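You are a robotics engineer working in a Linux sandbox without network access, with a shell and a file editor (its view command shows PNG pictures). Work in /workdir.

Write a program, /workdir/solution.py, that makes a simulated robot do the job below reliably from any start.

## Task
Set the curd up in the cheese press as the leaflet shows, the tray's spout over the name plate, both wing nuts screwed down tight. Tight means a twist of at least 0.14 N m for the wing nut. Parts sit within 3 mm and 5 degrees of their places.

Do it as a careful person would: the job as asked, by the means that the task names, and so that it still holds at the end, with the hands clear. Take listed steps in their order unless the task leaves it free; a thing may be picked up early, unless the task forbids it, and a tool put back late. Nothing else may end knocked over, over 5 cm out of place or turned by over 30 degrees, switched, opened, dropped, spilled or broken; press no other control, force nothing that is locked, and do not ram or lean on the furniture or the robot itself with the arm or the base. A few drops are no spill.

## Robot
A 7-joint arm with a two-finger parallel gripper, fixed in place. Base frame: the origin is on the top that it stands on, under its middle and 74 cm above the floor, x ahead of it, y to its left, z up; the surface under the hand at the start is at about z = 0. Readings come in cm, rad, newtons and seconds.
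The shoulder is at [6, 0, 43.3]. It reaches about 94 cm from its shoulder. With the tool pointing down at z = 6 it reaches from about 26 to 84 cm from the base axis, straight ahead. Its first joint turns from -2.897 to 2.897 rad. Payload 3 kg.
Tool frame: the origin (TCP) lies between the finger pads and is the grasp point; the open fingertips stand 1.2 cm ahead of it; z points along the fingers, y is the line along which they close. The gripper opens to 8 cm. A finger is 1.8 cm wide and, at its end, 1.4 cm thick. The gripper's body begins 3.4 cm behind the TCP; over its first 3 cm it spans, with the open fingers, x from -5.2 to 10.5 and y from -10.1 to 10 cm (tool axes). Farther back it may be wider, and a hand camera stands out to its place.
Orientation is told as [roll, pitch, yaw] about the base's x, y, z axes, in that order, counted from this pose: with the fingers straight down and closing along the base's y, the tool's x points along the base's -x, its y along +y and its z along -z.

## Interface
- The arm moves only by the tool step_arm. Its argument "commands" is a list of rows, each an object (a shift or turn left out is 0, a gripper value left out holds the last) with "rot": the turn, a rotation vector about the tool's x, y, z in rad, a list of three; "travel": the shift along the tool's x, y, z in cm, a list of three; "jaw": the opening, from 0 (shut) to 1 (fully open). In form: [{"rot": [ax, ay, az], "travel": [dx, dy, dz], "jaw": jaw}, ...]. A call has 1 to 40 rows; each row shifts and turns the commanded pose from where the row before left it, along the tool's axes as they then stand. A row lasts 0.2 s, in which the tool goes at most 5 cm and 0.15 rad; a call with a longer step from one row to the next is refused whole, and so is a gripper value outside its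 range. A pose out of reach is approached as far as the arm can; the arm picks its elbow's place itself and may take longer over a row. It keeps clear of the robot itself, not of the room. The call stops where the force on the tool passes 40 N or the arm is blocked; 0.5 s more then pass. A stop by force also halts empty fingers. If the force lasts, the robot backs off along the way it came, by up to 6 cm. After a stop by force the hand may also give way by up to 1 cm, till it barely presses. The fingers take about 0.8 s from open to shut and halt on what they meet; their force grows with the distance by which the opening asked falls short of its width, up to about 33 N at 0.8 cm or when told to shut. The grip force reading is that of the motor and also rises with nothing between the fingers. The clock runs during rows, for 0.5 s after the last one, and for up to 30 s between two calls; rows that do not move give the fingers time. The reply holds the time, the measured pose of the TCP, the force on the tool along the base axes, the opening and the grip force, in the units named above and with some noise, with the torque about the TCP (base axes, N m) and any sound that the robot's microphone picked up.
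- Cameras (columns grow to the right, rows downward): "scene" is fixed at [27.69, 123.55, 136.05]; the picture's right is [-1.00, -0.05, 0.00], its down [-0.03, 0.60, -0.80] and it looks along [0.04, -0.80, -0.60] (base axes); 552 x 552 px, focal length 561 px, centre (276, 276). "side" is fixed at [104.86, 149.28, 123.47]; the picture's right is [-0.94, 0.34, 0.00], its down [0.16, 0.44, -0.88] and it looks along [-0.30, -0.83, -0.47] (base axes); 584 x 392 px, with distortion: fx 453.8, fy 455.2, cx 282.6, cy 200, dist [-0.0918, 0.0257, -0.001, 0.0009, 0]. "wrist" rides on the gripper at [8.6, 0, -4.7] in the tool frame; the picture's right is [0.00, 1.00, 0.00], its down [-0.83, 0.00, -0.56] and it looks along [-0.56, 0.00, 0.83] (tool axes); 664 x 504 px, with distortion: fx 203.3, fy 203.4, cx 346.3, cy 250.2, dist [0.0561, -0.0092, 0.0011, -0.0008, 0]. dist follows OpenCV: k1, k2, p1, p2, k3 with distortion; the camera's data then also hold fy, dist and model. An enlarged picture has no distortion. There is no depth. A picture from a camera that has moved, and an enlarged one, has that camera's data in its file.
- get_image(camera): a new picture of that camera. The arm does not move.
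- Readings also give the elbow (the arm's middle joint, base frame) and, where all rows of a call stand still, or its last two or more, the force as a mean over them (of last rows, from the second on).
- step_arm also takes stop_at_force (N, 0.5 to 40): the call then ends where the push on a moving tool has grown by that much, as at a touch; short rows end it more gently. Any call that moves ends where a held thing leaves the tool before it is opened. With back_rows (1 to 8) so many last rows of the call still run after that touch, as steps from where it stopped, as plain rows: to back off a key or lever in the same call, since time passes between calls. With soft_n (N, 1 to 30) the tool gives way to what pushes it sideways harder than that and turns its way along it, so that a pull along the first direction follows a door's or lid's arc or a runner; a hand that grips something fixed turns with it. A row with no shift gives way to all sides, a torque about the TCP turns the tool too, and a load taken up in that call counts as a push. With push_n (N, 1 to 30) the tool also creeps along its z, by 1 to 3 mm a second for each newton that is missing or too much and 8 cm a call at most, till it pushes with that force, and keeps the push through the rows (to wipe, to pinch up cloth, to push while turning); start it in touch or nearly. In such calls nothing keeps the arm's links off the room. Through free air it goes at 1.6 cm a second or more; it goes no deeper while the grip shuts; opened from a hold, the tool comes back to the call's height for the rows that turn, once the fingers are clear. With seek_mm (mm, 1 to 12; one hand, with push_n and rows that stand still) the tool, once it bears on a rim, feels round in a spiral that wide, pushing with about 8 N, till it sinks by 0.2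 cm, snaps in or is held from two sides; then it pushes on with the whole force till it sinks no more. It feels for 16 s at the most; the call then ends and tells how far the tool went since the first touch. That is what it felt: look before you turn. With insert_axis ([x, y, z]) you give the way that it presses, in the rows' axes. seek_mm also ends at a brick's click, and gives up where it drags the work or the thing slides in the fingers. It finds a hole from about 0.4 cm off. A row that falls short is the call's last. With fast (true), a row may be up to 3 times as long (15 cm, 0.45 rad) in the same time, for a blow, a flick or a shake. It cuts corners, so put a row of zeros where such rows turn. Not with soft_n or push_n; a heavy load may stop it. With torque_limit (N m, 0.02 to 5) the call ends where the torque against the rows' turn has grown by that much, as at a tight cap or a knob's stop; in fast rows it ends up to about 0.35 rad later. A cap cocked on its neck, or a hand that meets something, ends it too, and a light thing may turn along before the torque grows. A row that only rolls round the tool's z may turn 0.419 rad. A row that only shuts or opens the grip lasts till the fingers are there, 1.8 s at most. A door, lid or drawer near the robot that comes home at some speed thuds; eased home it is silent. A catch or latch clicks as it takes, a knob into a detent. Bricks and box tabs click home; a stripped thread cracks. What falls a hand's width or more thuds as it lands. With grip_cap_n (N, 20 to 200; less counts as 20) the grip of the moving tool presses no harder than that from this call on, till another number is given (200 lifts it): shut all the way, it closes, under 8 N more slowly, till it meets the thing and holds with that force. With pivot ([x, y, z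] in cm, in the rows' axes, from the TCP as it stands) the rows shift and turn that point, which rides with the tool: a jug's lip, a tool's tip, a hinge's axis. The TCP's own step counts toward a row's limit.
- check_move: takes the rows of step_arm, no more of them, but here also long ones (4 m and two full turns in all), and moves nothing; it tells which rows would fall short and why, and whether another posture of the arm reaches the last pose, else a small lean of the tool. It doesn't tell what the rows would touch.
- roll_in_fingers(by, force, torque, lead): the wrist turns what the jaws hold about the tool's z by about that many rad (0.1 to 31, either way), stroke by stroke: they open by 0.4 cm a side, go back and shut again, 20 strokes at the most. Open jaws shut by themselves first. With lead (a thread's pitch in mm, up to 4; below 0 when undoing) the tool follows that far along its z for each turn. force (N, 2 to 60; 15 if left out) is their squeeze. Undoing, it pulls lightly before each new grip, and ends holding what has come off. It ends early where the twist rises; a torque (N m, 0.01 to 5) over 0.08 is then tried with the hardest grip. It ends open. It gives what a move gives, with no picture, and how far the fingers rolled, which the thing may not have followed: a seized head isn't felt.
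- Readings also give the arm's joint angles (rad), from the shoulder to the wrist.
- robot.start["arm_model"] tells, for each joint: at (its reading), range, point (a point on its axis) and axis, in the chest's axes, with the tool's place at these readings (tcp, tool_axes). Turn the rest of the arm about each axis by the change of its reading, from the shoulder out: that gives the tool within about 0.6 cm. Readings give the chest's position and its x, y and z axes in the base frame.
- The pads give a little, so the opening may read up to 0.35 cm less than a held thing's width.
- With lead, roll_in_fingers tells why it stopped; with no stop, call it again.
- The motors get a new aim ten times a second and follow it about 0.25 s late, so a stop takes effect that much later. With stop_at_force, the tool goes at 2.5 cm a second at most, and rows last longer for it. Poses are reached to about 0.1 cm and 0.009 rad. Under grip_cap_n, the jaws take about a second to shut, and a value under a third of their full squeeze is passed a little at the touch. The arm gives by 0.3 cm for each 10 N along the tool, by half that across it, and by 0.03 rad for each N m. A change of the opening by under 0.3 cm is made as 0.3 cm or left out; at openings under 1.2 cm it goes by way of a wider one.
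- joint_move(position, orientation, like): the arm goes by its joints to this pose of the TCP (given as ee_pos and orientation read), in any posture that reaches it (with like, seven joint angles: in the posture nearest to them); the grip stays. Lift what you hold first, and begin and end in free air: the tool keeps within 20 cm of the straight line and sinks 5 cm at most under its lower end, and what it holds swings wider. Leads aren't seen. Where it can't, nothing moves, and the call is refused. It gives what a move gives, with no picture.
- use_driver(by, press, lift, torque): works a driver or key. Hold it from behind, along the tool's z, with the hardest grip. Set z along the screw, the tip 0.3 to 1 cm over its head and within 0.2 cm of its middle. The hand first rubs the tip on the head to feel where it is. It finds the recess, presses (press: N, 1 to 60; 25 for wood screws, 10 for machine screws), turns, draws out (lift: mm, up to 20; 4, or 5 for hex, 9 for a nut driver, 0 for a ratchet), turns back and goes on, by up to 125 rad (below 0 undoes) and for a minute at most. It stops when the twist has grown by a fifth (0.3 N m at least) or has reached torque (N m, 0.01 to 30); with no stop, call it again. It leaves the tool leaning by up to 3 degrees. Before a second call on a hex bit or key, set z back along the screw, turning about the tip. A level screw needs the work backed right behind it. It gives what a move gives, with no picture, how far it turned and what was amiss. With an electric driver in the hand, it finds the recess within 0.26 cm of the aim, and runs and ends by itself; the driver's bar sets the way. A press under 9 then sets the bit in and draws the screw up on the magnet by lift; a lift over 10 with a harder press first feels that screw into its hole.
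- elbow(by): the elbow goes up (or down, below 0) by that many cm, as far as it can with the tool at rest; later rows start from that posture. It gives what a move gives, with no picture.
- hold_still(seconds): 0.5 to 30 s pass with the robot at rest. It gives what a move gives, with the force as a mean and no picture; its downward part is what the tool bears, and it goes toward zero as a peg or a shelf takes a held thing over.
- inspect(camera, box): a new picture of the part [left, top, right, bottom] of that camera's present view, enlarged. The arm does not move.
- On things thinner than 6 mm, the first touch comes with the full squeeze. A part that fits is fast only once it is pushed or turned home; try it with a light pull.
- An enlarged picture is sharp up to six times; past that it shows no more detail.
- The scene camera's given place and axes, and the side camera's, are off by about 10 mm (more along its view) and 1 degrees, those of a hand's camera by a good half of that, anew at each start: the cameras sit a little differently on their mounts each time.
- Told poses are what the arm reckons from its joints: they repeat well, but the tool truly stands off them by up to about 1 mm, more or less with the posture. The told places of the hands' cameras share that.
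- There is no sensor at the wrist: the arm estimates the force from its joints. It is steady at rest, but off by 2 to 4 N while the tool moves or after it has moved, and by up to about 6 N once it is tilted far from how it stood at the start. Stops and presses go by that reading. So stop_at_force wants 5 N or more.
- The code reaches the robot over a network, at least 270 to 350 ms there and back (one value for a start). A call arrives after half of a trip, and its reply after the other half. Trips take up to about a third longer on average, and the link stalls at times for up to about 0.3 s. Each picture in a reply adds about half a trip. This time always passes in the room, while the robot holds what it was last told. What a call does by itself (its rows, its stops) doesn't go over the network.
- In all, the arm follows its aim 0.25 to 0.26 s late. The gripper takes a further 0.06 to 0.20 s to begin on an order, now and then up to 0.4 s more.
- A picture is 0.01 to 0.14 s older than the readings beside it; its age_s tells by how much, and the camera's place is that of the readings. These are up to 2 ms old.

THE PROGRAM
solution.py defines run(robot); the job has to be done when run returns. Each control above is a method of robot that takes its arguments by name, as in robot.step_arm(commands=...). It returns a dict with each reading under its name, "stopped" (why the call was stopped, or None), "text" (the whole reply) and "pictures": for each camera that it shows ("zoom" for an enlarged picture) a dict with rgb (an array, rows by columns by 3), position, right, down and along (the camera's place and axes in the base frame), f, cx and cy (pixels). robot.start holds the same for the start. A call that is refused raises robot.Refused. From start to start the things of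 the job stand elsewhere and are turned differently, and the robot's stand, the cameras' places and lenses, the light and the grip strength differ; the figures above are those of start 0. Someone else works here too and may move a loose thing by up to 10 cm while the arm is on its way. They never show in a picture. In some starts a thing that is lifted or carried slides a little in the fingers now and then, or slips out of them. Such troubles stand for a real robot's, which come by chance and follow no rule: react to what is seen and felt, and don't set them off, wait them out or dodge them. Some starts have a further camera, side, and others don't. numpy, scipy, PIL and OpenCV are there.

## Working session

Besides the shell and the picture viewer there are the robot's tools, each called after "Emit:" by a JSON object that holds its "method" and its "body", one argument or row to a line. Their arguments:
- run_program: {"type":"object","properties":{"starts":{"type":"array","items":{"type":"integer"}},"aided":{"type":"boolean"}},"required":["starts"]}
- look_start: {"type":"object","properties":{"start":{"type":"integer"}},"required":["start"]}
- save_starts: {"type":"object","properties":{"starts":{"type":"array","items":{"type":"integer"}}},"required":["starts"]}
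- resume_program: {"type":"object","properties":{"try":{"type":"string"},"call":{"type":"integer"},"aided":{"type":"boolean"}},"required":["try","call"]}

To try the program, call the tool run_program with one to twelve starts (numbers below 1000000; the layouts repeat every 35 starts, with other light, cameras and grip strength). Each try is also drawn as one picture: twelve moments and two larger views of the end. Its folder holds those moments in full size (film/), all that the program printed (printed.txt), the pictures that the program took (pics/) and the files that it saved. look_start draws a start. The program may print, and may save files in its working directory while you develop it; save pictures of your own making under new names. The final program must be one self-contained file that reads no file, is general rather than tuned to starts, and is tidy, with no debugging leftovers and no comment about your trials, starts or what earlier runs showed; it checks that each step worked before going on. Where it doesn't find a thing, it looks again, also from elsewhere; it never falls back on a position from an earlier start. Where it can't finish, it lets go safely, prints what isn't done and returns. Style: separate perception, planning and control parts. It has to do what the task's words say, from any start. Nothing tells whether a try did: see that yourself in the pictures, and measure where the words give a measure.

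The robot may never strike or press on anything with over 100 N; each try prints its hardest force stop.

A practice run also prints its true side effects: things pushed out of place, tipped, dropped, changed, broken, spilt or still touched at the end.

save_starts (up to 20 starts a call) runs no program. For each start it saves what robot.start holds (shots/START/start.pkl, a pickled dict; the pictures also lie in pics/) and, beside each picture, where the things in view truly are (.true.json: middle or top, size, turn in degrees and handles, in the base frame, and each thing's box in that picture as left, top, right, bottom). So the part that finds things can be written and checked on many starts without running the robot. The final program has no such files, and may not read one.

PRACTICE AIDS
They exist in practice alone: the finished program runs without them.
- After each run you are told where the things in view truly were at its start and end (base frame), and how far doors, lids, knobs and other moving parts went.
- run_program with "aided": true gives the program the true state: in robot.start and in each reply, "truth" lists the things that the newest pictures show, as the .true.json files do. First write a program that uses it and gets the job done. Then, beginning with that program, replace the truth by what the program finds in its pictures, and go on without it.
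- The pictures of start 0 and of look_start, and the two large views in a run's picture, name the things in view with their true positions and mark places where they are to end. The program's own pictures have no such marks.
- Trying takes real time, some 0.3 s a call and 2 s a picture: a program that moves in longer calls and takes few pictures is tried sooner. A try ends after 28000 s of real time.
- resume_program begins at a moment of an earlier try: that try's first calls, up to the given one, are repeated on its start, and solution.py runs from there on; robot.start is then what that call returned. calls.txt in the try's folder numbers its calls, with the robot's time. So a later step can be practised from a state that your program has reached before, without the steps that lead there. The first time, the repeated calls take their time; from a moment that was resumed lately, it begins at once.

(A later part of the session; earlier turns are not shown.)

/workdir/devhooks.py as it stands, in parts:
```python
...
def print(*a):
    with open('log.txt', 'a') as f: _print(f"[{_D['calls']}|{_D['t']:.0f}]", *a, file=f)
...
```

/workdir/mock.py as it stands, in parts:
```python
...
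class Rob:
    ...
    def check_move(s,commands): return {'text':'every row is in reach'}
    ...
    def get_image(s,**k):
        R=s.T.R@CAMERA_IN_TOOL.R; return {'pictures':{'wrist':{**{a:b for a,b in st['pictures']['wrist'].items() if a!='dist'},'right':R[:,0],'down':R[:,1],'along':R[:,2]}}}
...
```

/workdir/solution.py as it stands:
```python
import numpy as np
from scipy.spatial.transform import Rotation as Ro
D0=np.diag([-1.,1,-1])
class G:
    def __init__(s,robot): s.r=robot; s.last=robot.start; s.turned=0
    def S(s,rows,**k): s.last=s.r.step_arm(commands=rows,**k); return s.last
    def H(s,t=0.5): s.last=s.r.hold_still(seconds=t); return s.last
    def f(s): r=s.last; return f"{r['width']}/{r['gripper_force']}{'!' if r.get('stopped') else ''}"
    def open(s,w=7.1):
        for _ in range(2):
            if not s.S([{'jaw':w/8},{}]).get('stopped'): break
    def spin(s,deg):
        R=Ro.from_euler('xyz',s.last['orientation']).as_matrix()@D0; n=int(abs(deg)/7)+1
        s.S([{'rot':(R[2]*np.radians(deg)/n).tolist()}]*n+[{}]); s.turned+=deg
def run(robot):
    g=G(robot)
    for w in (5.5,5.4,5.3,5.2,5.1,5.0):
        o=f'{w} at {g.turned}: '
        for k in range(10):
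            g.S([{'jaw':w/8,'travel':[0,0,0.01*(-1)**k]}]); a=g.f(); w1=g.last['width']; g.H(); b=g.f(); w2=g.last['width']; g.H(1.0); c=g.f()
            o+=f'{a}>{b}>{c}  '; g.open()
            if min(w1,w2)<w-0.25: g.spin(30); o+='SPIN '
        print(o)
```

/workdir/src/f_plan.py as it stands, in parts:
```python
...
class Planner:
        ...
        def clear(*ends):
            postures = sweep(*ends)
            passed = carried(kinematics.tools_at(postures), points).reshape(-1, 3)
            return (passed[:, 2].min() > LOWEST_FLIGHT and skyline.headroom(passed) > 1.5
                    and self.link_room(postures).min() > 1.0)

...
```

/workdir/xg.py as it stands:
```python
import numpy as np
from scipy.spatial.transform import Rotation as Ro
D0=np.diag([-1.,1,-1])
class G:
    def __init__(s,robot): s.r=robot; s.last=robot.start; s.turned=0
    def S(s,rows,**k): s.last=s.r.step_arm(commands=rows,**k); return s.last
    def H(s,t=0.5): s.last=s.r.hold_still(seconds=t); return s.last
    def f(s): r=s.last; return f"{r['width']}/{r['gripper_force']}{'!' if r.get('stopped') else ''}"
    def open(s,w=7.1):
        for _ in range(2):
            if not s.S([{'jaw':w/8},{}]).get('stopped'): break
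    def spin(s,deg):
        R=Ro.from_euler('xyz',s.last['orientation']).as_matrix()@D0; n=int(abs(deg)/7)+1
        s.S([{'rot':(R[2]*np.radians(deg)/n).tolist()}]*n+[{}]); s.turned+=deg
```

```bash
cd /workdir; cat xg.py - > solution.py <<'E'
def run(robot):
    g=G(robot)
    r=robot.check_move(commands=[{}]); print(list(r), r['text'][:200])
    def peek():
        r=robot.check_move(commands=[{}])
        if 'width' not in r: r=robot.get_image(camera='wrist')
        g.last=r; return f"{r['time']-t0:.1f}:{r['width']}/{r['gripper_force']}"
    for w in (5.5,):
        for k in range(26):
            t0=g.H()['time']
            g.S([{'jaw':w/8,'travel':[0,0,0.12*(-1)**k]}]); o=f"{w} {g.last['time']-t0:.1f}:{g.f()} "
            o+=' '.join(peek() for _ in range(5)); g.H(); o+=' | '+g.f(); g.H(); o+=' '+g.f()
            print(o); g.open()
E
```

```text
(no output)
```

Emit:
{"method": "resume_program", "body": {
  "try": "runs/051_start195",
  "call": 110
}}

```text
start 195: the program crashed; ended at 239 s after 5 calls; force stops 0; side effects: cp curd is still touched; picture: runs/056_start195/film.png
truly, at the start (base frame, cm): whey tray middle [40.8, 36.5, 2.3], turned -90.0 degrees; drained curd middle [26.3, 35.3, 3.6], turned 52.0 degrees; cheese mould middle [14.8, 33.1, 4.3], turned -112.0 degrees; follower disc middle [16.5, 52.9, 2.2], turned -66.0 degrees; pressure block middle [44.7, -15.9, 2.6], turned -12.0 degrees; press crossbar middle [20.5, 16.5, 1.9], turned -90.0 degrees; press spring middle [44.9, 4.5, 2.6], turned -173.0 degrees; thick washer middle [35.0, -0.5, 2.3], turned -90.0 degrees; press spring middle [44.9, -0.7, 2.6], turned -48.0 degrees; thick washer middle [35.0, -7.5, 2.3], turned -90.0 degrees; wing nut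 middle [15.5, 19.1, 1.2], turned 82.0 degrees; yellow t-shirt middle [60.8, 0.5, 3.2], its own corners (two of the hem, then the upper outer ends) [[54.7, 0.2, 0.2], [60.1, 0.8, 0.1], [64.2, -9.6, 0.1], [55.8, 8.3, 0.1]], the middle of its top edge [69.1, -0.4, 0.3], 19% lying open; folded green t-shirt middle [59.5, -32.0, 3.1], turned 91.0 degrees; cheese press bed middle [34.0, 16.5, 9.7], turned -90.0 degrees; folded blue t-shirt middle [58.5, -32.4, 1.0], turned 89.0 degrees; grey dairy board middle [32.0, 16.5, 1.3], turned -90.0 degrees
truly, at the end (base frame, cm): whey tray middle [32.8, 16.5, 4.8], turned -90.0 degrees; drained curd middle [26.3, 35.3, 3.6], turned 52.0 degrees; cheese mould middle [14.8, 33.1, 4.3], turned -112.0 degrees; follower disc middle [16.5, 52.9, 2.2], turned -66.0 degrees; press crossbar middle [20.5, 16.5, 1.9], turned -90.0 degrees; press spring middle [44.9, 4.5, 2.6], turned -173.0 degrees; wing nut middle [15.5, 19.1, 1.2], turned 82.0 degrees; grey dairy board middle [32.0, 16.5, 1.3], turned -90.0 degrees; cheese press bed middle [34.0, 16.5, 9.7], turned -90.0 degrees; small gift board middle [24.0, 63.5, -16.9], turned -90.0 degrees; cheese press leaflet middle [62.8, 34.4, 13.3], turned -87.0 degrees
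['stopped', 'text', 'every row is in reach', 'pictures'] every row is in reach
Traceback (most recent call last):
  File "solution.py", line 26, in run
    o+=' '.join(peek() for _ in range(5)); g.H(); o+=' | '+g.f(); g.H(); o+=' '+g.f()
       ~~~~~~~~^^^^^^^^^^^^^^^^^^^^^^^^^^
  File "solution.py", line 26, in <genexpr>
    o+=' '.join(peek() for _ in range(5)); g.H(); o+=' | '+g.f(); g.H(); o+=' '+g.f()
                ~~~~^^
  File "solution.py", line 21, in peek
    g.last=r; return f"{r['time']-t0:.1f}:{r['width']}/{r['gripper_force']}"
                        ~^^^^^^^^
KeyError: 'time'
```

```bash
cd /workdir; cat xg.py - > solution.py <<'E'
def run(robot):
    g=G(robot)
    for w in (5.5,):
        for k in range(40):
            t0=g.H()['time']; T=lambda: f"{g.last['time']-t0:.1f}:{g.f()} "
            g.S([{'jaw':w/8,'travel':[0,0,0.12*(-1)**k]}]); o=f"{w} "+T(); ws=[g.last['width']]
            for _ in range(3): g.S([{}]); o+=T(); ws.append(g.last['width'])
            if k<6 or np.ptp(ws)>0.07 or min(ws)<w-0.15: print(k,o)
            g.open()
E
```

```text
(no output)
```

Emit:
{"method": "resume_program", "body": {
  "try": "runs/051_start195",
  "call": 110
}}

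```text
start 195: the program ran to its end; ended at 541 s after 240 calls; force stops 0; side effects: none; picture: runs/057_start195/film.png
truly, at the start (base frame, cm): whey tray middle [40.8, 36.5, 2.3], turned -90.0 degrees; drained curd middle [26.3, 35.3, 3.6], turned 52.0 degrees; cheese mould middle [14.8, 33.1, 4.3], turned -112.0 degrees; follower disc middle [16.5, 52.9, 2.2], turned -66.0 degrees; pressure block middle [44.7, -15.9, 2.6], turned -12.0 degrees; press crossbar middle [20.5, 16.5, 1.9], turned -90.0 degrees; press spring middle [44.9, 4.5, 2.6], turned -173.0 degrees; thick washer middle [35.0, -0.5, 2.3], turned -90.0 degrees; press spring middle [44.9, -0.7, 2.6], turned -48.0 degrees; thick washer middle [35.0, -7.5, 2.3], turned -90.0 degrees; wing nut middle [15.5, 19.1, 1.2], turned 82.0 degrees; yellow t-shirt middle [60.8, 0.5, 3.2], its own corners (two of the hem, then the upper outer ends) [[54.7, 0.2, 0.2], [60.1, 0.8, 0.1], [64.2, -9.6, 0.1], [55.8, 8.3, 0.1]], the middle of its top edge [69.1, -0.4, 0.3], 19% lying open; folded green t-shirt middle [59.5, -32.0, 3.1], turned 91.0 degrees; cheese press bed middle [34.0, 16.5, 9.7], turned -90.0 degrees; folded blue t-shirt middle [58.5, -32.4, 1.0], turned 89.0 degrees; grey dairy board middle [32.0, 16.5, 1.3], turned -90.0 degrees
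truly, at the end (base frame, cm): whey tray middle [32.8, 16.5, 4.8], turned -90.0 degrees; drained curd middle [26.0, 35.2, 3.6], turned 52.0 degrees; cheese mould middle [14.8, 33.1, 4.3], turned -112.0 degrees; follower disc middle [16.5, 53.1, 2.2], turned -66.0 degrees; press crossbar middle [20.5, 16.5, 1.9], turned -90.0 degrees; press spring middle [44.9, 4.5, 2.6], turned -173.0 degrees; wing nut middle [15.5, 19.1, 1.2], turned 81.0 degrees; grey dairy board middle [32.0, 16.5, 1.3], turned -90.0 degrees; cheese press bed middle [34.0, 16.5, 9.7], turned -90.0 degrees; small gift board middle [24.0, 63.5, -16.9], turned -90.0 degrees; cheese press leaflet middle [62.8, 34.4, 13.3], turned -87.0 degrees
0 5.5 1.4:5.38/2.4! 2.5:5.34/2.4 3.6:5.34/2.4 4.6:5.34/2.2 
1 5.5 1.0:5.47/1.8 1.7:5.44/0.8! 2.7:5.44/1.4 3.7:5.44/1.9 
2 5.5 1.5:5.47/1.3! 2.5:5.47/1.3 3.6:5.47/1.8 4.7:5.47/1.4 
3 5.5 1.1:5.5/1.5 1.9:5.5/1.7! 3.0:5.5/1.8 4.0:5.5/1.6 
4 5.5 1.5:5.54/1.0 2.6:5.5/1.3 3.7:5.54/1.5 4.7:5.54/1.6 
5 5.5 1.6:5.38/2.1 2.6:5.38/2.6 3.7:5.38/2.4 4.8:5.38/1.6 
10 5.5 1.7:4.86/2.5! 3.5:5.47/0.8 4.7:5.47/1.2 5.7:5.5/1.3 
25 5.5 1.6:5.34/2.1 2.7:5.34/2.1 3.8:5.34/2.2 4.8:5.34/1.9 
29 5.5 1.5:5.22/2.7 3.1:5.57/8.2 4.2:5.34/1.5 5.2:5.34/1.5 
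32 5.5 1.6:5.25/2.1 3.3:4.96/16.6 4.3:5.54/0.6 5.4:5.54/1.0 
39 5.5 1.6:5.15/2.1 2.6:5.5/0.8 3.7:5.5/1.0 4.8:5.5/0.9
```

```bash
cd /workdir; cat xg.py - > solution.py <<'E'
def run(robot):
    g=G(robot)
    for w,cap in ((5.4,None),(5.4,20)):
        firsts=[]
        for k in range(60):
            t0=g.H()['time']; T=lambda: f"{g.last['time']-t0:.1f}:{g.f()} "
            g.S([{'jaw':w/8,'travel':[0,0,0.12*(-1)**k]}],**({'grip_cap_n':cap} if cap else {})); o=f"{w} "+T(); ws=[g.last['width']]; firsts+=ws
            if ws[0]<w-0.1:
                g.S([{'jaw':(ws[0]+0.03)/8}]); o+='R '+T(); ws.append(g.last['width'])
                g.S([{}]); o+=T(); ws.append(g.last['width'])
            g.S([{}]); o+=T(); ws.append(g.last['width'])
            if np.ptp(ws)>0.07 or min(ws)<w-0.1: print(k,o)
            g.open()
        print(cap,sorted(firsts))
E
```

```text
(no output)
```

Emit:
{"method": "resume_program", "body": {
  "try": "runs/051_start195",
  "call": 110
}}

```text
start 195: the program ran to its end; ended at 929 s after 514 calls; force stops 0; side effects: none; picture: runs/058_start195/film.png
truly, at the start (base frame, cm): whey tray middle [40.8, 36.5, 2.3], turned -90.0 degrees; drained curd middle [26.3, 35.3, 3.6], turned 52.0 degrees; cheese mould middle [14.8, 33.1, 4.3], turned -112.0 degrees; follower disc middle [16.5, 52.9, 2.2], turned -66.0 degrees; pressure block middle [44.7, -15.9, 2.6], turned -12.0 degrees; press crossbar middle [20.5, 16.5, 1.9], turned -90.0 degrees; press spring middle [44.9, 4.5, 2.6], turned -173.0 degrees; thick washer middle [35.0, -0.5, 2.3], turned -90.0 degrees; press spring middle [44.9, -0.7, 2.6], turned -48.0 degrees; thick washer middle [35.0, -7.5, 2.3], turned -90.0 degrees; wing nut middle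 [15.5, 19.1, 1.2], turned 82.0 degrees; yellow t-shirt middle [60.8, 0.5, 3.2], its own corners (two of the hem, then the upper outer ends) [[54.7, 0.2, 0.2], [60.1, 0.8, 0.1], [64.2, -9.6, 0.1], [55.8, 8.3, 0.1]], the middle of its top edge [69.1, -0.4, 0.3], 19% lying open; folded green t-shirt middle [59.5, -32.0, 3.1], turned 91.0 degrees; cheese press bed middle [34.0, 16.5, 9.7], turned -90.0 degrees; folded blue t-shirt middle [58.5, -32.4, 1.0], turned 89.0 degrees; grey dairy board middle [32.0, 16.5, 1.3], turned -90.0 degrees
truly, at the end (base frame, cm): whey tray middle [32.8, 16.5, 4.8], turned -90.0 degrees; drained curd middle [26.0, 35.1, 3.6], turned 52.0 degrees; cheese mould middle [14.7, 33.1, 4.3], turned -112.0 degrees; follower disc middle [16.5, 53.1, 2.2], turned -66.0 degrees; press crossbar middle [20.5, 16.5, 1.9], turned -90.0 degrees; press spring middle [44.9, 4.5, 2.6], turned -173.0 degrees; wing nut middle [15.4, 19.1, 1.2], turned 81.0 degrees; grey dairy board middle [32.0, 16.5, 1.3], turned -90.0 degrees; cheese press bed middle [34.0, 16.5, 9.7], turned -90.0 degrees; small gift board middle [24.0, 63.5, -16.9], turned -90.0 degrees; cheese press leaflet middle [62.8, 34.4, 13.3], turned -87.0 degrees
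4 1.6:5.31/2.7 2.6:5.28/1.4 
27 5.4 1.6:5.25/2.6 R 2.6:5.25/2.1 3.7:5.25/2.3 4.8:5.25/2.2 
31 5.4 1.1:5.31/3.3 2.1:5.28/1.5 
36 5.4 1.6:5.25/2.2 R 2.6:5.25/2.1 3.7:5.25/2.0 4.8:5.25/2.1 
38 5.4 1.6:5.28/1.4 R 2.7:5.25/2.1 3.8:5.25/1.4 4.9:5.25/1.6 
44 5.4 1.6:5.12/3.1! R 2.9:5.12/3.2! 4.0:5.12/2.7 5.1:5.12/2.7 
46 5.4 1.6:5.25/1.9 R 2.6:5.25/1.2 3.7:5.31/3.4 4.8:5.25/2.1 
47 5.4 1.5:5.28/1.6 R 2.6:5.28/1.3 3.7:5.28/1.3 4.8:5.28/1.4 
49 5.4 1.6:5.28/1.6 R 2.7:5.28/1.7 3.7:5.28/1.6 4.8:5.28/1.7 
55 5.4 1.5:5.28/1.8! R 2.6:5.28/1.8 3.6:5.28/1.6 4.7:5.28/1.8 
57 5.4 1.6:5.25/2.8! R 2.7:5.22/1.9 3.7:5.22/1.8 4.8:5.22/2.1 
58 5.4 1.5:5.28/3.9 R 2.6:5.25/2.2 3.7:5.25/2.1 4.7:5.25/2.4 
None [5.12, 5.22, 5.25, 5.25, 5.25, 5.25, 5.25, 5.25, 5.28, 5.28, 5.28, 5.28, 5.28, 5.28, 5.28, 5.31, 5.31, 5.31, 5.31, 5.31, 5.31, 5.31, 5.31, 5.31, 5.34, 5.34, 5.34, 5.34, 5.34, 5.38, 5.38, 5.38, 5.38, 5.38, 5.38, 5.41, 5.41, 5.41, 5.41, 5.41, 5.41, 5.41, 5.41, 5.41, 5.41, 5.41, 5.44, 5.44, 5.44, 5.44, 5.44, 5.44, 5.44, 5.44, 5.44, 5.44, 5.44, 5.44, 5.44, 5.44]
0 5.4 1.5:5.6/0.0 2.6:5.34/1.4 
2 5.4 1.5:5.63/0.1 2.4:5.34/0.8! 
4 5.4 1.6:5.66/0.1 2.7:5.38/1.1 
6 5.4 1.6:5.63/0.0 2.5:5.38/1.7! 
8 5.4 1.5:5.63/0.1 2.4:5.38/1.9! 
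10 5.4 1.5:5.63/0.0 2.4:5.38/0.8! 
12 5.4 1.5:5.63/0.2 2.5:5.38/0.8! 
13 5.4 1.9:5.28/2.2! R 2.9:5.28/1.4 4.0:5.28/1.6 5.1:5.28/1.7 
15 5.4 1.6:5.66/0.1 2.4:5.38/1.5! 
17 5.4 1.6:5.66/0.1 2.5:5.41/1.7! 
19 5.4 1.5:5.63/0.1 2.7:5.38/1.1 
23 5.4 1.5:5.6/0.1 2.6:5.34/2.0 
24 5.4 1.6:5.34/3.6 2.6:5.28/1.7 
26 5.4 1.6:5.63/0.0 2.7:5.34/1.3 
28 5.4 1.6:5.63/0.0 2.6:5.38/2.1 
30 5.4 1.6:5.63/0.2 2.4:5.38/1.5! 
31 5.4 1.5:5.31/3.2 2.6:5.28/1.6 
33 5.4 1.5:5.38/4.6 2.2:5.28/1.6! 
34 5.4 1.6:5.63/0.0 2.6:5.34/1.5 
36 5.4 1.5:5.63/0.0 2.5:5.38/1.3! 
38 5.4 1.5:5.63/0.1 2.4:5.38/2.3! 
40 5.4 1.6:5.6/0.0 2.6:5.34/1.2 
46 5.4 1.5:5.63/0.1 2.4:5.38/0.7! 
48 5.4 1.6:5.63/0.1 2.5:5.38/1.6! 
50 5.4 1.6:5.63/0.2 2.5:5.38/1.5! 
52 5.4 1.8:5.28/1.9! R 2.9:5.28/1.6 4.0:5.28/2.0 5.0:5.28/1.8 
54 5.4 1.5:5.63/0.0 2.4:5.38/1.2! 
55 5.4 1.0:5.66/0.0 2.0:5.41/1.9 
57 5.4 1.5:5.63/0.0 2.5:5.38/0.8! 
59 5.4 1.6:5.31/2.5 2.7:5.28/1.6 
20 [5.28, 5.28, 5.31, 5.31, 5.34, 5.34, 5.34, 5.34, 5.34, 5.34, 5.34, 5.34, 5.34, 5.34, 5.34, 5.34, 5.34, 5.34, 5.38, 5.38, 5.38, 5.38, 5.38, 5.38, 5.38, 5.38, 5.41, 5.41, 5.41, 5.44, 5.44, 5.44, 5.44, 5.44, 5.44, 5.44, 5.6, 5.6, 5.6, 5.63, 5.63, 5.63, 5.63, 5.63, 5.63, 5.63, 5.63, 5.63, 5.63, 5.63, 5.63, 5.63, 5.63, 5.63, 5.63, 5.63, 5.66, 5.66, 5.66, 5.66]
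```

```bash
cd /workdir; cat xg.py - > solution.py <<'E'
def run(robot):
    g=G(robot); w=5.1; finals=[]
    for k in range(70):
        t0=g.H()['time']; T=lambda: f"{g.last['time']-t0:.1f}:{g.f()} "
        g.S([{'jaw':w/8},{},{},{}],grip_cap_n=20); o=T(); ws=[g.last['width']]
        for _ in range(2): g.S([{}]); o+=T(); ws.append(g.last['width'])
        f=np.mean([g.H()['gripper_force'] for _ in range(3)]); finals.append(f'{ws[-1]}/{f:.1f}')
        if k<3 or np.ptp(ws)>0.07 or min(ws)<w-0.15: print(k,o,round(f,1))
        g.open()
    print(' '.join(finals))
E
```

```text
(no output)
```

Emit:
{"method": "resume_program", "body": {
  "try": "runs/051_start195",
  "call": 110
}}

```text
start 195: the program ran to its end; ended at 1029 s after 560 calls; force stops 0; side effects: none; picture: runs/059_start195/film.png
truly, at the start (base frame, cm): whey tray middle [40.8, 36.5, 2.3], turned -90.0 degrees; drained curd middle [26.3, 35.3, 3.6], turned 52.0 degrees; cheese mould middle [14.8, 33.1, 4.3], turned -112.0 degrees; follower disc middle [16.5, 52.9, 2.2], turned -66.0 degrees; pressure block middle [44.7, -15.9, 2.6], turned -12.0 degrees; press crossbar middle [20.5, 16.5, 1.9], turned -90.0 degrees; press spring middle [44.9, 4.5, 2.6], turned -173.0 degrees; thick washer middle [35.0, -0.5, 2.3], turned -90.0 degrees; press spring middle [44.9, -0.7, 2.6], turned -48.0 degrees; thick washer middle [35.0, -7.5, 2.3], turned -90.0 degrees; wing nut middle [15.5, 19.1, 1.2], turned 82.0 degrees; yellow t-shirt middle [60.8, 0.5, 3.2], its own corners (two of the hem, then the upper outer ends) [[54.7, 0.2, 0.2], [60.1, 0.8, 0.1], [64.2, -9.6, 0.1], [55.8, 8.3, 0.1]], the middle of its top edge [69.1, -0.4, 0.3], 19% lying open; folded green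 t-shirt middle [59.5, -32.0, 3.1], turned 91.0 degrees; cheese press bed middle [34.0, 16.5, 9.7], turned -90.0 degrees; folded blue t-shirt middle [58.5, -32.4, 1.0], turned 89.0 degrees; grey dairy board middle [32.0, 16.5, 1.3], turned -90.0 degrees
truly, at the end (base frame, cm): whey tray middle [32.8, 16.5, 4.8], turned -90.0 degrees; drained curd middle [26.3, 35.6, 3.6], turned 52.0 degrees; cheese mould middle [14.6, 33.1, 4.2], turned -112.0 degrees; follower disc middle [16.5, 53.2, 2.2], turned -67.0 degrees; press crossbar middle [20.5, 16.5, 1.9], turned -90.0 degrees; press spring middle [44.9, 4.5, 2.6], turned -173.0 degrees; wing nut middle [15.4, 19.1, 1.2], turned 81.0 degrees; grey dairy board middle [32.0, 16.5, 1.3], turned -90.0 degrees; cheese press bed middle [34.0, 16.5, 9.7], turned -90.0 degrees; small gift board middle [24.0, 63.5, -16.9], turned -90.0 degrees; cheese press leaflet middle [62.8, 34.4, 13.3], turned -87.0 degrees
0 2.0:5.06/4.2! 3.1:5.06/4.3 4.1:5.06/4.4  4.0
1 2.3:5.09/3.7! 3.4:5.09/3.6 4.4:5.09/3.6  3.7
2 2.0:5.06/3.9! 3.1:5.06/4.1 4.1:5.06/4.0  3.9
5.06/4.0 5.09/3.7 5.06/3.9 5.06/4.4 5.09/3.4 5.12/3.5 5.09/3.8 5.06/3.9 5.09/3.9 5.06/4.2 5.12/3.2 5.15/3.2 5.06/3.7 5.12/3.7 5.09/3.7 5.12/3.8 5.06/4.3 5.09/3.6 5.06/4.0 5.12/3.3 5.06/3.8 5.06/3.9 5.12/3.4 5.06/3.9 5.09/4.1 5.06/4.1 5.12/3.2 5.06/3.6 5.09/3.9 5.06/4.3 5.09/3.7 5.06/4.1 5.06/4.1 5.09/3.9 5.06/4.3 5.12/3.8 5.06/3.9 5.12/3.5 5.12/3.4 5.15/3.5 5.09/4.2 5.09/3.8 5.06/4.0 5.12/3.4 5.06/3.8 5.06/3.9 5.12/3.4 5.06/3.9 5.12/3.6 5.06/4.0 5.06/4.0 5.12/3.6 5.06/4.1 5.12/3.6 5.15/3.2 5.06/4.0 5.06/4.2 5.09/3.7 5.06/4.0 5.09/3.4 5.06/3.7 5.15/3.8 5.15/3.2 5.12/3.4 5.09/3.9 5.06/4.1 5.12/3.4 5.06/4.2 5.12/3.9 5.12/3.4
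```

```bash
cd /workdir; sed -n 68,71p runs/051_start108/calls.txt; sed -n 73,76p runs/051_start110/calls.txt; grep -n "set_jaws(" src/*.py | cut -c1-130; cat xg.py - > solution.py <<'E'
def run(robot):
    g=G(robot)
    for w,n in ((5.1,40),(5.0,25)):
      finals=[]
      for k in range(n):
        t0=g.H()['time']; T=lambda: f"{g.last['time']-t0:.1f}:{g.f()} "
        g.S([{'jaw':w/8},{},{},{}],grip_cap_n=20); o=T(); ws=[g.last['width']]
        f=np.mean([g.H()['gripper_force'] for _ in range(3)]); ws.append(g.last['width'])
        g.S([{}]); o+=T(); ws.append(g.last['width']); finals.append(f'{ws[-1]}/{f:.1f}')
        if np.ptp(ws)>0.07 or min(ws)<w-0.15: print(k,o,ws,round(f,1))
        g.open()
      print(w,' '.join(finals))
E
python3 - <<'E'
import glob,re
rows=[]
for f in sorted(glob.glob('/workdir/runs/0[45]*/log.txt')):
    L=open(f).read().split('\n')
    for i,l in enumerate(L):
        m=re.search(r'close True 5.8 (\S+) .*mean (\S+)',l)
        if m:
            z=[];slip=''
            for k in L[i+1:i+12]:
                h=re.search(r'hand \S+ d \[\s*(\S+)\s+(\S+)\s+(\S+?)\s*\]',k)
                if h: z.append(float(h.group(3)))
                if 'slipped' in k: slip='SLIP'; break
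                if 'lower' in k or 'plan' in k: break
            rows.append((float(m.group(2)),z,slip))
for r in sorted(rows): print(r[0],r[1],r[2],end=' | ')
E
```

```text
68 131.1 s step_arm
69 133.1 s step_arm
70 134.6 s step_arm
71 137.9 s hold_still
73 147.0 s step_arm
74 148.6 s step_arm
75 150.0 s step_arm
76 153.3 s hold_still
src/g_control.py:129:    def set_jaws(self, *widths):
src/g_control.py:265:        arm.set_jaws(FULL_OPENING)
src/h_job.py:23:        arm.set_jaws(grip.opening)
src/h_job.py:43:            arm.set_jaws(grip.opening)
src/h_job.py:83:            arm.set_jaws(0.0)
src/h_job.py:128:        arm.set_jaws(grip.release)
src/h_screw.py:47:        self.arm.set_jaws(CLEAR_OF_WINGS)
src/h_screw.py:73:        arm.set_jaws(CLEAR_OF_WINGS)
src/h_screw.py:80:        self.arm.set_jaws(CLEAR_OF_WINGS)
src/i_run.py:91:        arm.set_jaws(min(max(arm.width + 1.0, 3.0), FULL_OPENING))
1.8 [0.86, 1.36, 0.01]  | 2.4 [0.08, 0.1]  | 2.5 [0.02, 0.02]  | 2.6 [0.14, 0.34, -0.01]  | 2.6 [0.18, 0.26]  | 2.8 [-0.03, 0.06]  | 2.8 [0.02, 0.85, 0.02]  | 2.9 [0.07, 0.1]  | 2.9 [0.1, 0.14]  | 2.9 [0.12, 0.02]  | 3.0 [-0.03, -0.04]  | 3.0 [0.07, -0.0]  | 3.0 [0.07, 0.27, 0.01]  | 3.0 [0.12, 0.01]  | 3.0 [0.12, 0.01]  | 3.0 [0.14] SLIP | 3.0 [0.28, 0.46, 0.0]  | 3.1 [0.01, 0.03]  | 3.1 [0.11, 0.06]  | 3.1 [0.15, 0.0]  | 3.1 [0.17, 0.27]  | 3.1 [0.19, 0.06]  | 3.1 [0.6, -0.01]  | 3.2 [] SLIP | 3.2 [0.07, 0.04]  | 3.2 [0.16, 0.1]  | 3.2 [0.19, 0.02]  | 3.3 [0.06, 0.28, -0.01]  | 3.3 [0.08, 0.06]  | 3.3 [0.12, 0.04]  | 3.3 [0.24, 0.49, 0.07]  | 3.4 [0.07, 0.01]  | 3.4 [0.07, 0.03]  | 3.4 [0.1, -0.0]  | 3.5 [-0.02, -0.0]  | 3.5 [0.03, 0.03]  | 3.5 [0.14, -0.01]  | 3.6 [] SLIP | 3.7 [0.07, 0.42, 0.09]  | 3.7 [0.17, 0.13]  | 3.7 [0.37, 0.38, -0.01]  | 4.0 [0.11, 0.22]  | 4.0 [0.17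, 0.03]  | 4.1 [0.43, -0.01]  | 4.5 [0.04, -0.02]  | 4.5 [0.05, 0.02]  | 4.6 [-0.02, 0.01]  | 4.6 [0.06, 0.01]  | 4.9 [0.08, -0.0]  | 5.0 [0.14, 0.02]  | 5.1 [0.12, 0.03]  | 5.6 [0.1, -0.01]  | 
```

Emit:
{"method": "resume_program", "body": {
  "try": "runs/051_start108",
  "call": 69
}}

```text
start 108: the program ran to its end; ended at 765 s after 455 calls; force stops 0; side effects: cp curd broken; picture: runs/060_start108/film.png
truly, at the start (base frame, cm): whey tray middle [30.8, 66.5, 2.3], turned -90.0 degrees; drained curd middle [25.6, 77.1, 3.6], turned 42.0 degrees; cheese mould middle [6.6, 62.8, 4.5], turned 90.0 degrees; follower disc middle [3.2, 72.8, 2.2], turned 53.0 degrees; pressure block middle [35.4, 15.8, 2.6], turned -19.0 degrees; press crossbar middle [7.2, 44.5, 1.9], turned 100.0 degrees; press spring middle [35.4, 49.1, 2.6], turned -40.0 degrees; thick washer middle [25.0, 29.5, 2.3], turned -90.0 degrees; press spring middle [28.6, 31.5, 2.6], turned -147.0 degrees; wing nut middle [18.0, 61.4, 2.1], turned -147.0 degrees; wing nut middle [17.1, 21.7, 2.1], turned -166.0 degrees; yellow t-shirt middle [50.8, 30.5, 3.2], its own corners (two of the hem, then the upper outer ends) [[44.7, 30.2, 0.2], [50.1, 30.7, 0.1], [54.2, 20.4, 0.1], [45.8, 38.3, 0.1]], the middle of its top edge [59.1, 29.6, 0.3], 19% lying open; cheese press bed middle [24.0, 46.5, 9.7], turned -90.0 degrees; cheese press leaflet middle [50.9, 64.5, 13.3], turned -89.0 degrees; grey dairy board middle [22.0, 46.5, 1.3], turned -90.0 degrees; folded green t-shirt middle [49.5, -2.0, 3.1], turned 91.0 degrees
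truly, at the end (base frame, cm): whey tray middle [22.8, 46.5, 4.8], turned -90.0 degrees; drained curd middle [25.8, 77.2, 3.6], turned 41.0 degrees; cheese mould middle [6.6, 62.8, 4.5], turned 90.0 degrees; follower disc middle [3.0, 72.8, 2.2], turned 54.0 degrees; pressure block middle [35.4, 15.8, 2.6], turned -19.0 degrees; press crossbar middle [7.2, 44.5, 1.9], turned 100.0 degrees; press spring middle [35.4, 49.1, 2.6], turned -40.0 degrees; thick washer middle [25.0, 29.5, 2.3], turned -90.0 degrees; press spring middle [28.6, 31.5, 2.6], turned -147.0 degrees; wing nut middle [18.2, 61.5, 2.0], turned -147.0 degrees; wing nut middle [17.4, 21.7, 2.0], turned -166.0 degrees; cheese press leaflet middle [50.9, 64.5, 13.3], turned -89.0 degrees; cheese press bed middle [24.0, 46.5, 9.7], turned -90.0 degrees; grey dairy board middle [22.0, 46.5, 1.3], turned -90.0 degrees
14 1.8:4.82/2.4! 6.8:5.02/2.4  [4.82, 5.02, 5.02] 6.1
16 1.7:4.94/3.4! 6.7:4.94/3.9  [4.94, 4.94, 4.94] 3.2
17 1.7:4.48/10.8! 6.7:5.14/1.8  [4.48, 5.14, 5.14] 1.8
18 1.8:4.94/3.1! 6.7:4.94/3.0  [4.94, 4.94, 4.94] 2.8
19 1.8:4.94/3.5! 6.7:4.94/2.5  [4.94, 4.94, 4.94] 2.7
20 1.6:4.94/3.3! 6.6:4.94/3.5  [4.94, 4.94, 4.94] 3.1
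21 1.8:4.94/3.0! 6.8:4.94/3.5  [4.94, 4.94, 4.94] 3.0
22 1.9:4.46/10.9! 6.8:5.14/1.4  [4.46, 5.14, 5.14] 1.4
23 1.8:4.98/3.7! 6.8:4.93/3.6  [4.98, 4.93, 4.93] 3.1
24 1.8:4.93/3.3! 6.7:4.93/2.9  [4.93, 4.93, 4.93] 2.9
25 1.8:4.93/3.1! 6.7:4.93/2.6  [4.93, 4.93, 4.93] 3.2
26 2.2:4.93/3.5! 7.1:4.93/3.2  [4.93, 4.93, 4.93] 3.3
27 1.7:4.94/3.9! 6.6:4.93/3.4  [4.94, 4.93, 4.93] 3.0
28 1.8:4.5/10.8! 6.8:5.12/1.5  [4.5, 5.12, 5.12] 1.4
29 3.4:5.1/0.0! 8.3:5.14/1.5  [5.1, 4.99, 5.14] 15.2
30 1.8:4.46/10.8! 6.7:5.14/1.7  [4.46, 5.14, 5.14] 2.0
31 1.7:4.91/3.0! 6.6:5.1/1.7  [4.91, 5.1, 5.1] 8.6
32 1.8:4.93/2.9! 6.8:5.14/1.1  [4.93, 4.86, 5.14] 15.6
33 1.9:4.93/3.5! 6.8:5.1/2.3  [4.93, 5.1, 5.1] 4.7
34 1.9:4.56/2.4! 6.8:5.1/1.2  [4.56, 5.1, 5.1] 1.5
36 1.8:4.93/3.2! 6.7:5.14/1.2  [4.93, 4.83, 5.14] 9.8
38 1.7:4.91/3.3! 6.7:5.1/1.7  [4.91, 5.09, 5.1] 3.6
39 1.7:4.5/11.1! 6.6:5.1/1.6  [4.5, 5.1, 5.1] 1.9
5.1 5.14/3.4 5.14/3.4 4.99/4.7 5.09/3.7 5.12/3.2 4.99/4.6 5.14/3.3 5.02/4.3 5.02/4.1 4.98/4.7 5.09/3.6 5.12/3.3 5.14/3.4 4.99/4.6 5.02/6.1 4.96/3.1 4.94/3.2 5.14/1.8 4.94/2.8 4.94/2.7 4.94/3.1 4.94/3.0 5.14/1.4 4.93/3.1 4.93/2.9 4.93/3.2 4.93/3.3 4.93/3.0 5.12/1.4 5.14/15.2 5.14/2.0 5.1/8.6 5.14/15.6 5.1/4.7 5.1/1.5 5.1/1.3 5.14/9.8 4.98/2.6 5.1/3.6 5.1/1.9
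1 1.8:4.93/2.4! 6.8:5.02/2.2  [4.93, 5.02, 5.02] 2.2
4 1.7:4.43/11.6! 6.6:5.04/1.8  [4.43, 5.04, 5.04] 1.5
6 1.9:4.42/11.6! 6.8:5.06/1.8  [4.42, 5.06, 5.06] 1.8
7 1.7:4.4/11.4! 6.7:5.02/2.0  [4.4, 5.02, 5.02] 1.7
11 1.8:4.38/10.7! 6.8:5.04/2.1  [4.38, 5.04, 5.04] 1.6
12 2.0:4.38/10.6! 6.9:5.06/1.6  [4.38, 5.06, 5.06] 2.1
13 1.7:4.38/11.1! 6.6:5.04/1.8  [4.38, 5.04, 5.04] 1.7
17 1.8:4.38/11.5! 6.8:5.04/1.5  [4.38, 5.04, 5.04] 2.0
23 1.8:4.94/0.9! 6.8:5.04/1.7  [4.94, 5.04, 5.04] 5.3
24 1.7:4.38/11.1! 6.7:5.04/2.0  [4.38, 5.04, 5.04] 1.7
5.0 5.02/2.3 5.02/2.2 4.9/3.1 5.02/5.3 5.04/1.5 5.01/2.2 5.06/1.8 5.02/1.7 4.86/3.0 4.85/3.2 4.85/3.3 5.04/1.6 5.06/2.1 5.04/1.7 4.86/2.8 4.86/3.0 5.02/1.9 5.04/2.0 4.86/2.9 5.02/2.2 4.86/3.0 4.85/3.0 4.85/3.0 5.04/5.3 5.04/1.7
```

Emit:
{"method": "resume_program", "body": {
  "try": "runs/051_start110",
  "call": 74
}}

```text
start 110: the program ran to its end; ended at 827 s after 455 calls; force stops 0; side effects: cp curd broken; picture: runs/061_start110/film.png
truly, at the start (base frame, cm): whey tray middle [30.8, 66.5, 2.3], turned -90.0 degrees; drained curd middle [24.1, 76.7, 3.6], turned -76.0 degrees; cheese mould middle [16.9, 64.2, 4.5], turned -117.0 degrees; follower disc middle [5.4, 71.5, 2.7], turned -139.0 degrees; pressure block middle [42.3, 13.7, 1.4], turned 48.0 degrees; press crossbar middle [7.9, 42.4, 1.9], turned -77.0 degrees; press spring middle [34.2, 41.6, 2.6], turned 122.0 degrees; thick washer middle [25.0, 29.5, 2.3], turned -90.0 degrees; press spring middle [21.7, 30.1, 2.6], turned 84.0 degrees; thick washer middle [25.0, 22.5, 2.3], turned -90.0 degrees; wing nut middle [30.9, 21.2, 2.1], turned 169.0 degrees; wing nut middle [15.5, 20.5, 2.3], turned -90.0 degrees; cheese press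 bed middle [24.0, 46.5, 9.7], turned -90.0 degrees
truly, at the end (base frame, cm): whey tray middle [22.9, 46.5, 4.8], turned -90.0 degrees; drained curd middle [23.9, 76.7, 3.6], turned -73.0 degrees; cheese mould middle [16.9, 64.2, 4.5], turned -117.0 degrees; follower disc middle [4.9, 71.5, 2.5], turned -141.0 degrees; pressure block middle [42.3, 13.7, 1.4], turned 48.0 degrees; press crossbar middle [7.9, 42.4, 1.9], turned -77.0 degrees; press spring middle [34.2, 41.6, 2.6], turned 122.0 degrees; thick washer middle [25.0, 29.5, 2.3], turned -90.0 degrees; press spring middle [21.7, 30.1, 2.6], turned 84.0 degrees; thick washer middle [25.0, 22.5, 2.3], turned -90.0 degrees; wing nut middle [31.2, 21.1, 2.0], turned 169.0 degrees; wing nut middle [15.5, 20.5, 2.3], turned -90.0 degrees; cheese press leaflet middle [50.9, 67.9, 13.3], turned -92.0 degrees; cheese press bed middle [24.0, 46.5, 9.7], turned -90.0 degrees; grey dairy board middle [22.0, 46.5, 1.3], turned -90.0 degrees
5.1 5.16/3.3 5.1/4.0 5.16/3.2 5.08/3.7 5.12/3.3 5.12/3.4 5.12/3.3 5.12/3.5 5.12/3.5 5.12/3.4 5.14/3.2 5.14/3.6 5.14/3.3 5.12/3.5 5.12/3.4 5.16/3.2 5.12/3.6 5.12/3.3 5.14/3.4 5.16/2.8 5.16/3.0 5.08/3.7 5.12/3.3 5.12/3.5 5.14/3.2 5.12/3.8 5.12/3.7 5.12/4.1 5.16/3.2 5.08/3.4 5.12/3.9 5.08/3.7 5.12/3.5 5.14/3.0 5.14/3.4 5.12/3.5 5.12/3.5 5.12/3.8 5.12/3.6 5.08/3.6
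5.0 5.02/4.4 4.96/5.1 5.02/4.1 5.02/2.0 4.92/2.4 4.96/2.4 5.0/1.9 4.92/2.6 4.92/2.3 4.92/2.3 4.92/2.5 4.96/2.0 5.0/1.8 4.92/1.9 4.94/2.1 4.92/2.4 4.92/2.2 4.92/2.5 4.92/2.1 4.92/2.0 4.92/2.5 4.92/2.6 4.96/2.3 5.0/2.0 4.96/2.0
```

```bash
cd /workdir; cat xg.py - > solution.py <<'E'
def run(robot):
    g=G(robot); w=5.1
    def trial(k,cap,step):
        t0=g.H()['time']; T=lambda: f"{g.last['time']-t0:.1f}:{g.f()} "
        g.S([{'jaw':w/8,'travel':[step*(-1)**k,0,0]}],grip_cap_n=cap); o=T(); ask=w
        for _ in range(3):
            if g.last['width']<ask-0.1: ask=g.last['width']+0.03; o+='R'
            g.S([{'jaw':ask/8,'travel':[0,0,0]}]); o+=g.f()+' '
        g.open(); return o
    print('fresh')
    for k in range(10): print(trial(k,20,0.3))
    g.S([{'jaw':4.3/8},{},{}],grip_cap_n=200); print(g.f()); g.open()
    for cap,step in ((20,0.3),(200,0.3)):
        print('dented',cap)
        for k in range(14): print(trial(k,cap,step))
E
```

```text
(no output)
```

Emit:
{"method": "resume_program", "body": {
  "try": "runs/051_start108",
  "call": 69
}}

```text
start 108: the program ran to its end; ended at 415 s after 230 calls; force stops 0; side effects: cp curd broken; picture: runs/062_start108/film.png
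truly, at the start (base frame, cm): whey tray middle [30.8, 66.5, 2.3], turned -90.0 degrees; drained curd middle [25.6, 77.1, 3.6], turned 42.0 degrees; cheese mould middle [6.6, 62.8, 4.5], turned 90.0 degrees; follower disc middle [3.2, 72.8, 2.2], turned 53.0 degrees; pressure block middle [35.4, 15.8, 2.6], turned -19.0 degrees; press crossbar middle [7.2, 44.5, 1.9], turned 100.0 degrees; press spring middle [35.4, 49.1, 2.6], turned -40.0 degrees; thick washer middle [25.0, 29.5, 2.3], turned -90.0 degrees; press spring middle [28.6, 31.5, 2.6], turned -147.0 degrees; wing nut middle [18.0, 61.4, 2.1], turned -147.0 degrees; wing nut middle [17.1, 21.7, 2.1], turned -166.0 degrees; yellow t-shirt middle [50.8, 30.5, 3.2], its own corners (two of the hem, then the upper outer ends) [[44.7, 30.2, 0.2], [50.1, 30.7, 0.1], [54.2, 20.4, 0.1], [45.8, 38.3, 0.1]], the middle of its top edge [59.1, 29.6, 0.3], 19% lying open; cheese press bed middle [24.0, 46.5, 9.7], turned -90.0 degrees; cheese press leaflet middle [50.9, 64.5, 13.3], turned -89.0 degrees; grey dairy board middle [22.0, 46.5, 1.3], turned -90.0 degrees; folded green t-shirt middle [49.5, -2.0, 3.1], turned 91.0 degrees
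truly, at the end (base frame, cm): whey tray middle [22.8, 46.5, 4.8], turned -90.0 degrees; drained curd middle [25.7, 76.9, 3.6], turned 41.0 degrees; cheese mould middle [6.6, 62.8, 4.5], turned 90.0 degrees; follower disc middle [3.1, 72.8, 2.2], turned 54.0 degrees; pressure block middle [35.4, 15.8, 2.6], turned -19.0 degrees; press crossbar middle [7.2, 44.5, 1.9], turned 100.0 degrees; thick washer middle [25.0, 29.5, 2.3], turned -90.0 degrees; press spring middle [28.6, 31.5, 2.6], turned -147.0 degrees; wing nut middle [18.2, 61.5, 2.0], turned -147.0 degrees; wing nut middle [17.4, 21.7, 2.0], turned -166.0 degrees; cheese press leaflet middle [50.9, 64.5, 13.3], turned -89.0 degrees; cheese press bed middle [24.0, 46.5, 9.7], turned -90.0 degrees; grey dairy board middle [22.0, 46.5, 1.3], turned -90.0 degrees
fresh
1.5:5.17/4.5 5.14/3.8 5.14/3.4 5.14/3.3 
1.5:5.18/5.0 5.14/3.6 5.14/3.4 5.14/3.2 
1.5:5.62/3.0 4.99/5.0! R4.99/4.5 4.99/4.8 
1.5:5.17/6.1 5.09/4.1! 5.09/3.3 5.09/4.1 
1.5:5.54/7.1 5.12/3.4 5.12/3.5 5.12/3.1 
1.5:5.14/8.2 4.99/4.5! R4.99/4.5 4.99/5.0 
1.5:5.17/4.0 5.14/3.1 5.14/3.4 5.15/3.7 
1.0:5.58/3.5 5.04/4.2! 5.04/4.2 5.04/4.6 
1.0:5.57/3.8 5.02/4.5! 5.02/3.7 5.02/4.2 
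1.5:5.06/7.4 4.98/4.6! R4.98/4.2 4.98/5.2 
4.45/7.4
dented 20
1.5:5.1/3.5 5.06/1.1! 5.04/1.4 5.04/1.9 
1.5:5.34/0.3 5.02/2.4 5.01/2.0 5.01/2.0 
1.5:5.09/3.6 4.99/2.2! R4.99/1.2 4.99/1.3 
1.5:5.06/3.3 5.01/1.9! 4.99/2.2 R4.99/2.0 
1.0:5.49/0.1 5.06/1.8! 5.02/1.6 5.02/2.0 
1.5:5.09/3.0 5.06/2.2! 5.04/1.7 5.04/1.2 
1.5:5.34/0.4 5.09/0.1! 5.14/1.2 5.14/0.7 
1.5:5.34/0.2 5.09/1.4 5.09/1.4 5.09/1.2 
1.9:5.06/3.4! 5.02/1.6! 5.02/1.5 5.02/1.9 
1.5:5.25/8.7 5.14/1.2 5.14/1.2 5.14/1.4 
1.5:5.34/0.5 5.01/2.2! 4.99/1.9 R4.99/2.4 
1.0:5.41/0.1 5.02/2.3! 5.02/1.5 5.02/1.4 
1.5:5.34/0.5 5.1/1.1! 5.1/1.9 5.1/1.2 
1.5:5.09/5.4 4.98/1.8! R4.98/2.6 4.98/2.0 
dented 200
1.6:5.04/2.0! 5.04/1.5 5.04/1.9 5.04/1.5 
1.5:4.98/2.2! R4.98/1.7 4.98/1.8 4.98/1.8 
1.3:4.46/10.1! R4.42/8.3! 4.42/8.1 4.42/8.5 
1.6:5.06/1.7! 5.04/1.3 5.06/1.9 5.04/1.6 
1.6:5.02/1.9! 5.02/1.5 5.02/1.9 5.02/2.0 
1.7:5.04/1.6! 5.02/1.1 5.04/1.2 5.02/1.7 
1.6:5.09/0.2! 5.12/0.6 5.12/1.4 5.12/1.3 
1.5:5.06/1.9 5.04/1.9 5.04/1.8 5.04/1.9 
1.5:5.04/1.4! 5.04/1.2 5.04/1.6 5.04/1.4 
1.7:4.7/2.4! R4.56/6.3! R4.54/6.2 4.54/6.2 
1.0:5.12/2.5 5.1/1.3! 5.1/2.1 5.1/1.5 
1.4:4.46/9.4! R4.03/15.9! R4.03/1.3! 3.98/0.4! 
1.6:5.12/0.1 5.12/0.1 5.12/0.2 5.12/0.0 
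1.5:5.12/0.1 5.12/0.1 5.12/0.1 5.12/0.1
```

```bash
cd /workdir; cat xg.py - > solution.py <<'E'
def run(robot):
    g=G(robot); res={}; dents=0
    def A(w,k): g.S([{'jaw':w/8},{},{},{}],grip_cap_n=20); return g.f()
    def B(w,k):
        g.S([{'jaw':w/8,'travel':[0.3*(-1)**k,0,0]}],grip_cap_n=20); o=g.f(); ask=w
        for _ in range(2):
            if g.last['width']<ask-0.1: ask=g.last['width']+0.03
            g.S([{'jaw':ask/8}]); o+=' '+g.f()
        return o
    for k in range(36):
        for name,P,w in (('A',A,5.1),('B',B,5.1),('A',A,5.22),('B',B,5.22)):
            o=P(w,len(res.get('n',[]))); 
            if P is B: res.setdefault('n',[]).append(0)
            R=[g.H() for _ in range(4)]; f=np.mean([r['gripper_force'] for r in R]); x=R[-1]['width']
            bad=f<3.4+(5.14-x)*7.5-1.0 or f>6
            res.setdefault((name,w),[]).append((x,round(f,1),bad)); g.open()
            if bad:
                print(k,name,w,o,[(r['width'],r['gripper_force']) for r in R],'turned',g.turned); g.spin(-36); dents+=1
        if dents>4: break
    del res['n']
    for key,v in res.items(): print(key,len(v),sum(b for *_,b in v),' '.join(f'{x:.2f}' for x,f,b in sorted(v) if not b), 'F',np.percentile([f for x,f,b in v if not b],[0,50,100]))
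E
```

```text
(no output)
```

Emit:
{"method": "resume_program", "body": {
  "try": "runs/051_start108",
  "call": 69
}}

```text
start 108: the program ran to its end; ended at 330 s after 145 calls; force stops 0; side effects: none; picture: runs/063_start108/film.png
truly, at the start (base frame, cm): whey tray middle [30.8, 66.5, 2.3], turned -90.0 degrees; drained curd middle [25.6, 77.1, 3.6], turned 42.0 degrees; cheese mould middle [6.6, 62.8, 4.5], turned 90.0 degrees; follower disc middle [3.2, 72.8, 2.2], turned 53.0 degrees; pressure block middle [35.4, 15.8, 2.6], turned -19.0 degrees; press crossbar middle [7.2, 44.5, 1.9], turned 100.0 degrees; press spring middle [35.4, 49.1, 2.6], turned -40.0 degrees; thick washer middle [25.0, 29.5, 2.3], turned -90.0 degrees; press spring middle [28.6, 31.5, 2.6], turned -147.0 degrees; wing nut middle [18.0, 61.4, 2.1], turned -147.0 degrees; wing nut middle [17.1, 21.7, 2.1], turned -166.0 degrees; yellow t-shirt middle [50.8, 30.5, 3.2], its own corners (two of the hem, then the upper outer ends) [[44.7, 30.2, 0.2], [50.1, 30.7, 0.1], [54.2, 20.4, 0.1], [45.8, 38.3, 0.1]], the middle of its top edge [59.1, 29.6, 0.3], 19% lying open; cheese press bed middle [24.0, 46.5, 9.7], turned -90.0 degrees; cheese press leaflet middle [50.9, 64.5, 13.3], turned -89.0 degrees; grey dairy board middle [22.0, 46.5, 1.3], turned -90.0 degrees; folded green t-shirt middle [49.5, -2.0, 3.1], turned 91.0 degrees
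truly, at the end (base frame, cm): whey tray middle [22.8, 46.5, 4.8], turned -90.0 degrees; drained curd middle [25.8, 76.3, 3.6], turned 38.0 degrees; cheese mould middle [6.6, 62.8, 4.5], turned 90.0 degrees; follower disc middle [3.1, 72.8, 2.2], turned 54.0 degrees; pressure block middle [35.4, 15.8, 2.6], turned -19.0 degrees; press crossbar middle [7.2, 44.5, 1.9], turned 100.0 degrees; press spring middle [35.4, 49.1, 2.6], turned -40.0 degrees; thick washer middle [25.0, 29.5, 2.3], turned -90.0 degrees; press spring middle [28.6, 31.5, 2.6], turned -147.0 degrees; wing nut middle [18.2, 61.5, 2.0], turned -147.0 degrees; wing nut middle [17.4, 21.7, 2.0], turned -166.0 degrees; cheese press leaflet middle [50.9, 64.5, 13.3], turned -89.0 degrees; cheese press bed middle [24.0, 46.5, 9.7], turned -90.0 degrees; grey dairy board middle [22.0, 46.5, 1.3], turned -90.0 degrees
2 A 5.22 5.18/0.4! [(4.67, 12.9), (4.59, 10.6), (5.26, 1.4), (5.2, 1.1)] turned 0
3 B 5.1 5.14/4.4 5.07/2.6! 5.07/3.0 [(5.07, 3.3), (5.07, 2.6), (5.07, 2.9), (5.07, 2.6)] turned -36
3 A 5.22 4.67/13.5! [(4.7, 13.5), (4.74, 15.2), (5.26, 1.9), (5.26, 2.1)] turned -72
4 A 5.22 5.14/3.7! [(5.1, 2.4), (5.1, 2.6), (5.1, 2.4), (5.1, 2.2)] turned -108
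4 B 5.22 5.07/4.4! 5.06/2.9 5.06/2.7 [(5.04, 2.4), (5.04, 3.4), (5.04, 2.7), (5.04, 2.8)] turned -144
('A', 5.1) 5 0 5.06 5.12 5.14 5.14 5.14 F [2.8 3.3 3.6]
('B', 5.1) 5 1 5.02 5.02 5.14 5.14 F [3.3 3.4 4. ]
('A', 5.22) 5 3 5.10 5.18 F [2.8  3.15 3.5 ]
('B', 5.22) 5 1 5.06 5.10 5.10 5.18 F [2.8 3.1 3.5]
```

```bash
cd /workdir; cat xg.py - > solution.py <<'E'
def run(robot):
    g=G(robot); res={}; dents=0; n=[0]; base=[]
    def A(w): g.S([{'jaw':w/8},{},{},{}],grip_cap_n=20); return [g.last]
    def B(w):
        n[0]+=1; o=[g.S([{'jaw':w/8,'travel':[0.3*(-1)**n[0],0,0]}],grip_cap_n=20)]; ask=w
        for _ in range(2):
            if g.last['width']<ask-0.1: ask=g.last['width']+0.03
            o.append(g.S([{'jaw':ask/8}]))
        return o
    for k in range(10):
      for w0 in (6.2,6.4,6.6,6.8,7.1,8):
        for name,P,w in (('A',A,5.1),('B',B,5.1)):
            g.open(w0); o=P(w)
            R=[g.H() for _ in range(3)]; f=np.mean([r['gripper_force'] for r in R]); x=R[-1]['width']; e=f-(5.14-x)*7.5
            bad=min(r['width'] for r in o+R)<4.85 or (len(base)>2 and e<np.median(base)-1.0)
            base.append(e); res.setdefault((name,w0),[]).append(0 if bad else x)
            if bad:
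                print(k,name,w0,[(r['width'],r['gripper_force']) for r in o+R],round(np.median(base),1),'turned',g.turned); g.open(); g.spin(-40); dents+=1; base.clear()
      if dents>4: break
    for key,v in sorted(res.items()): print(key,' '.join(f'{x:.2f}' for x in sorted(v)))
E
```

```text
(no output)
```

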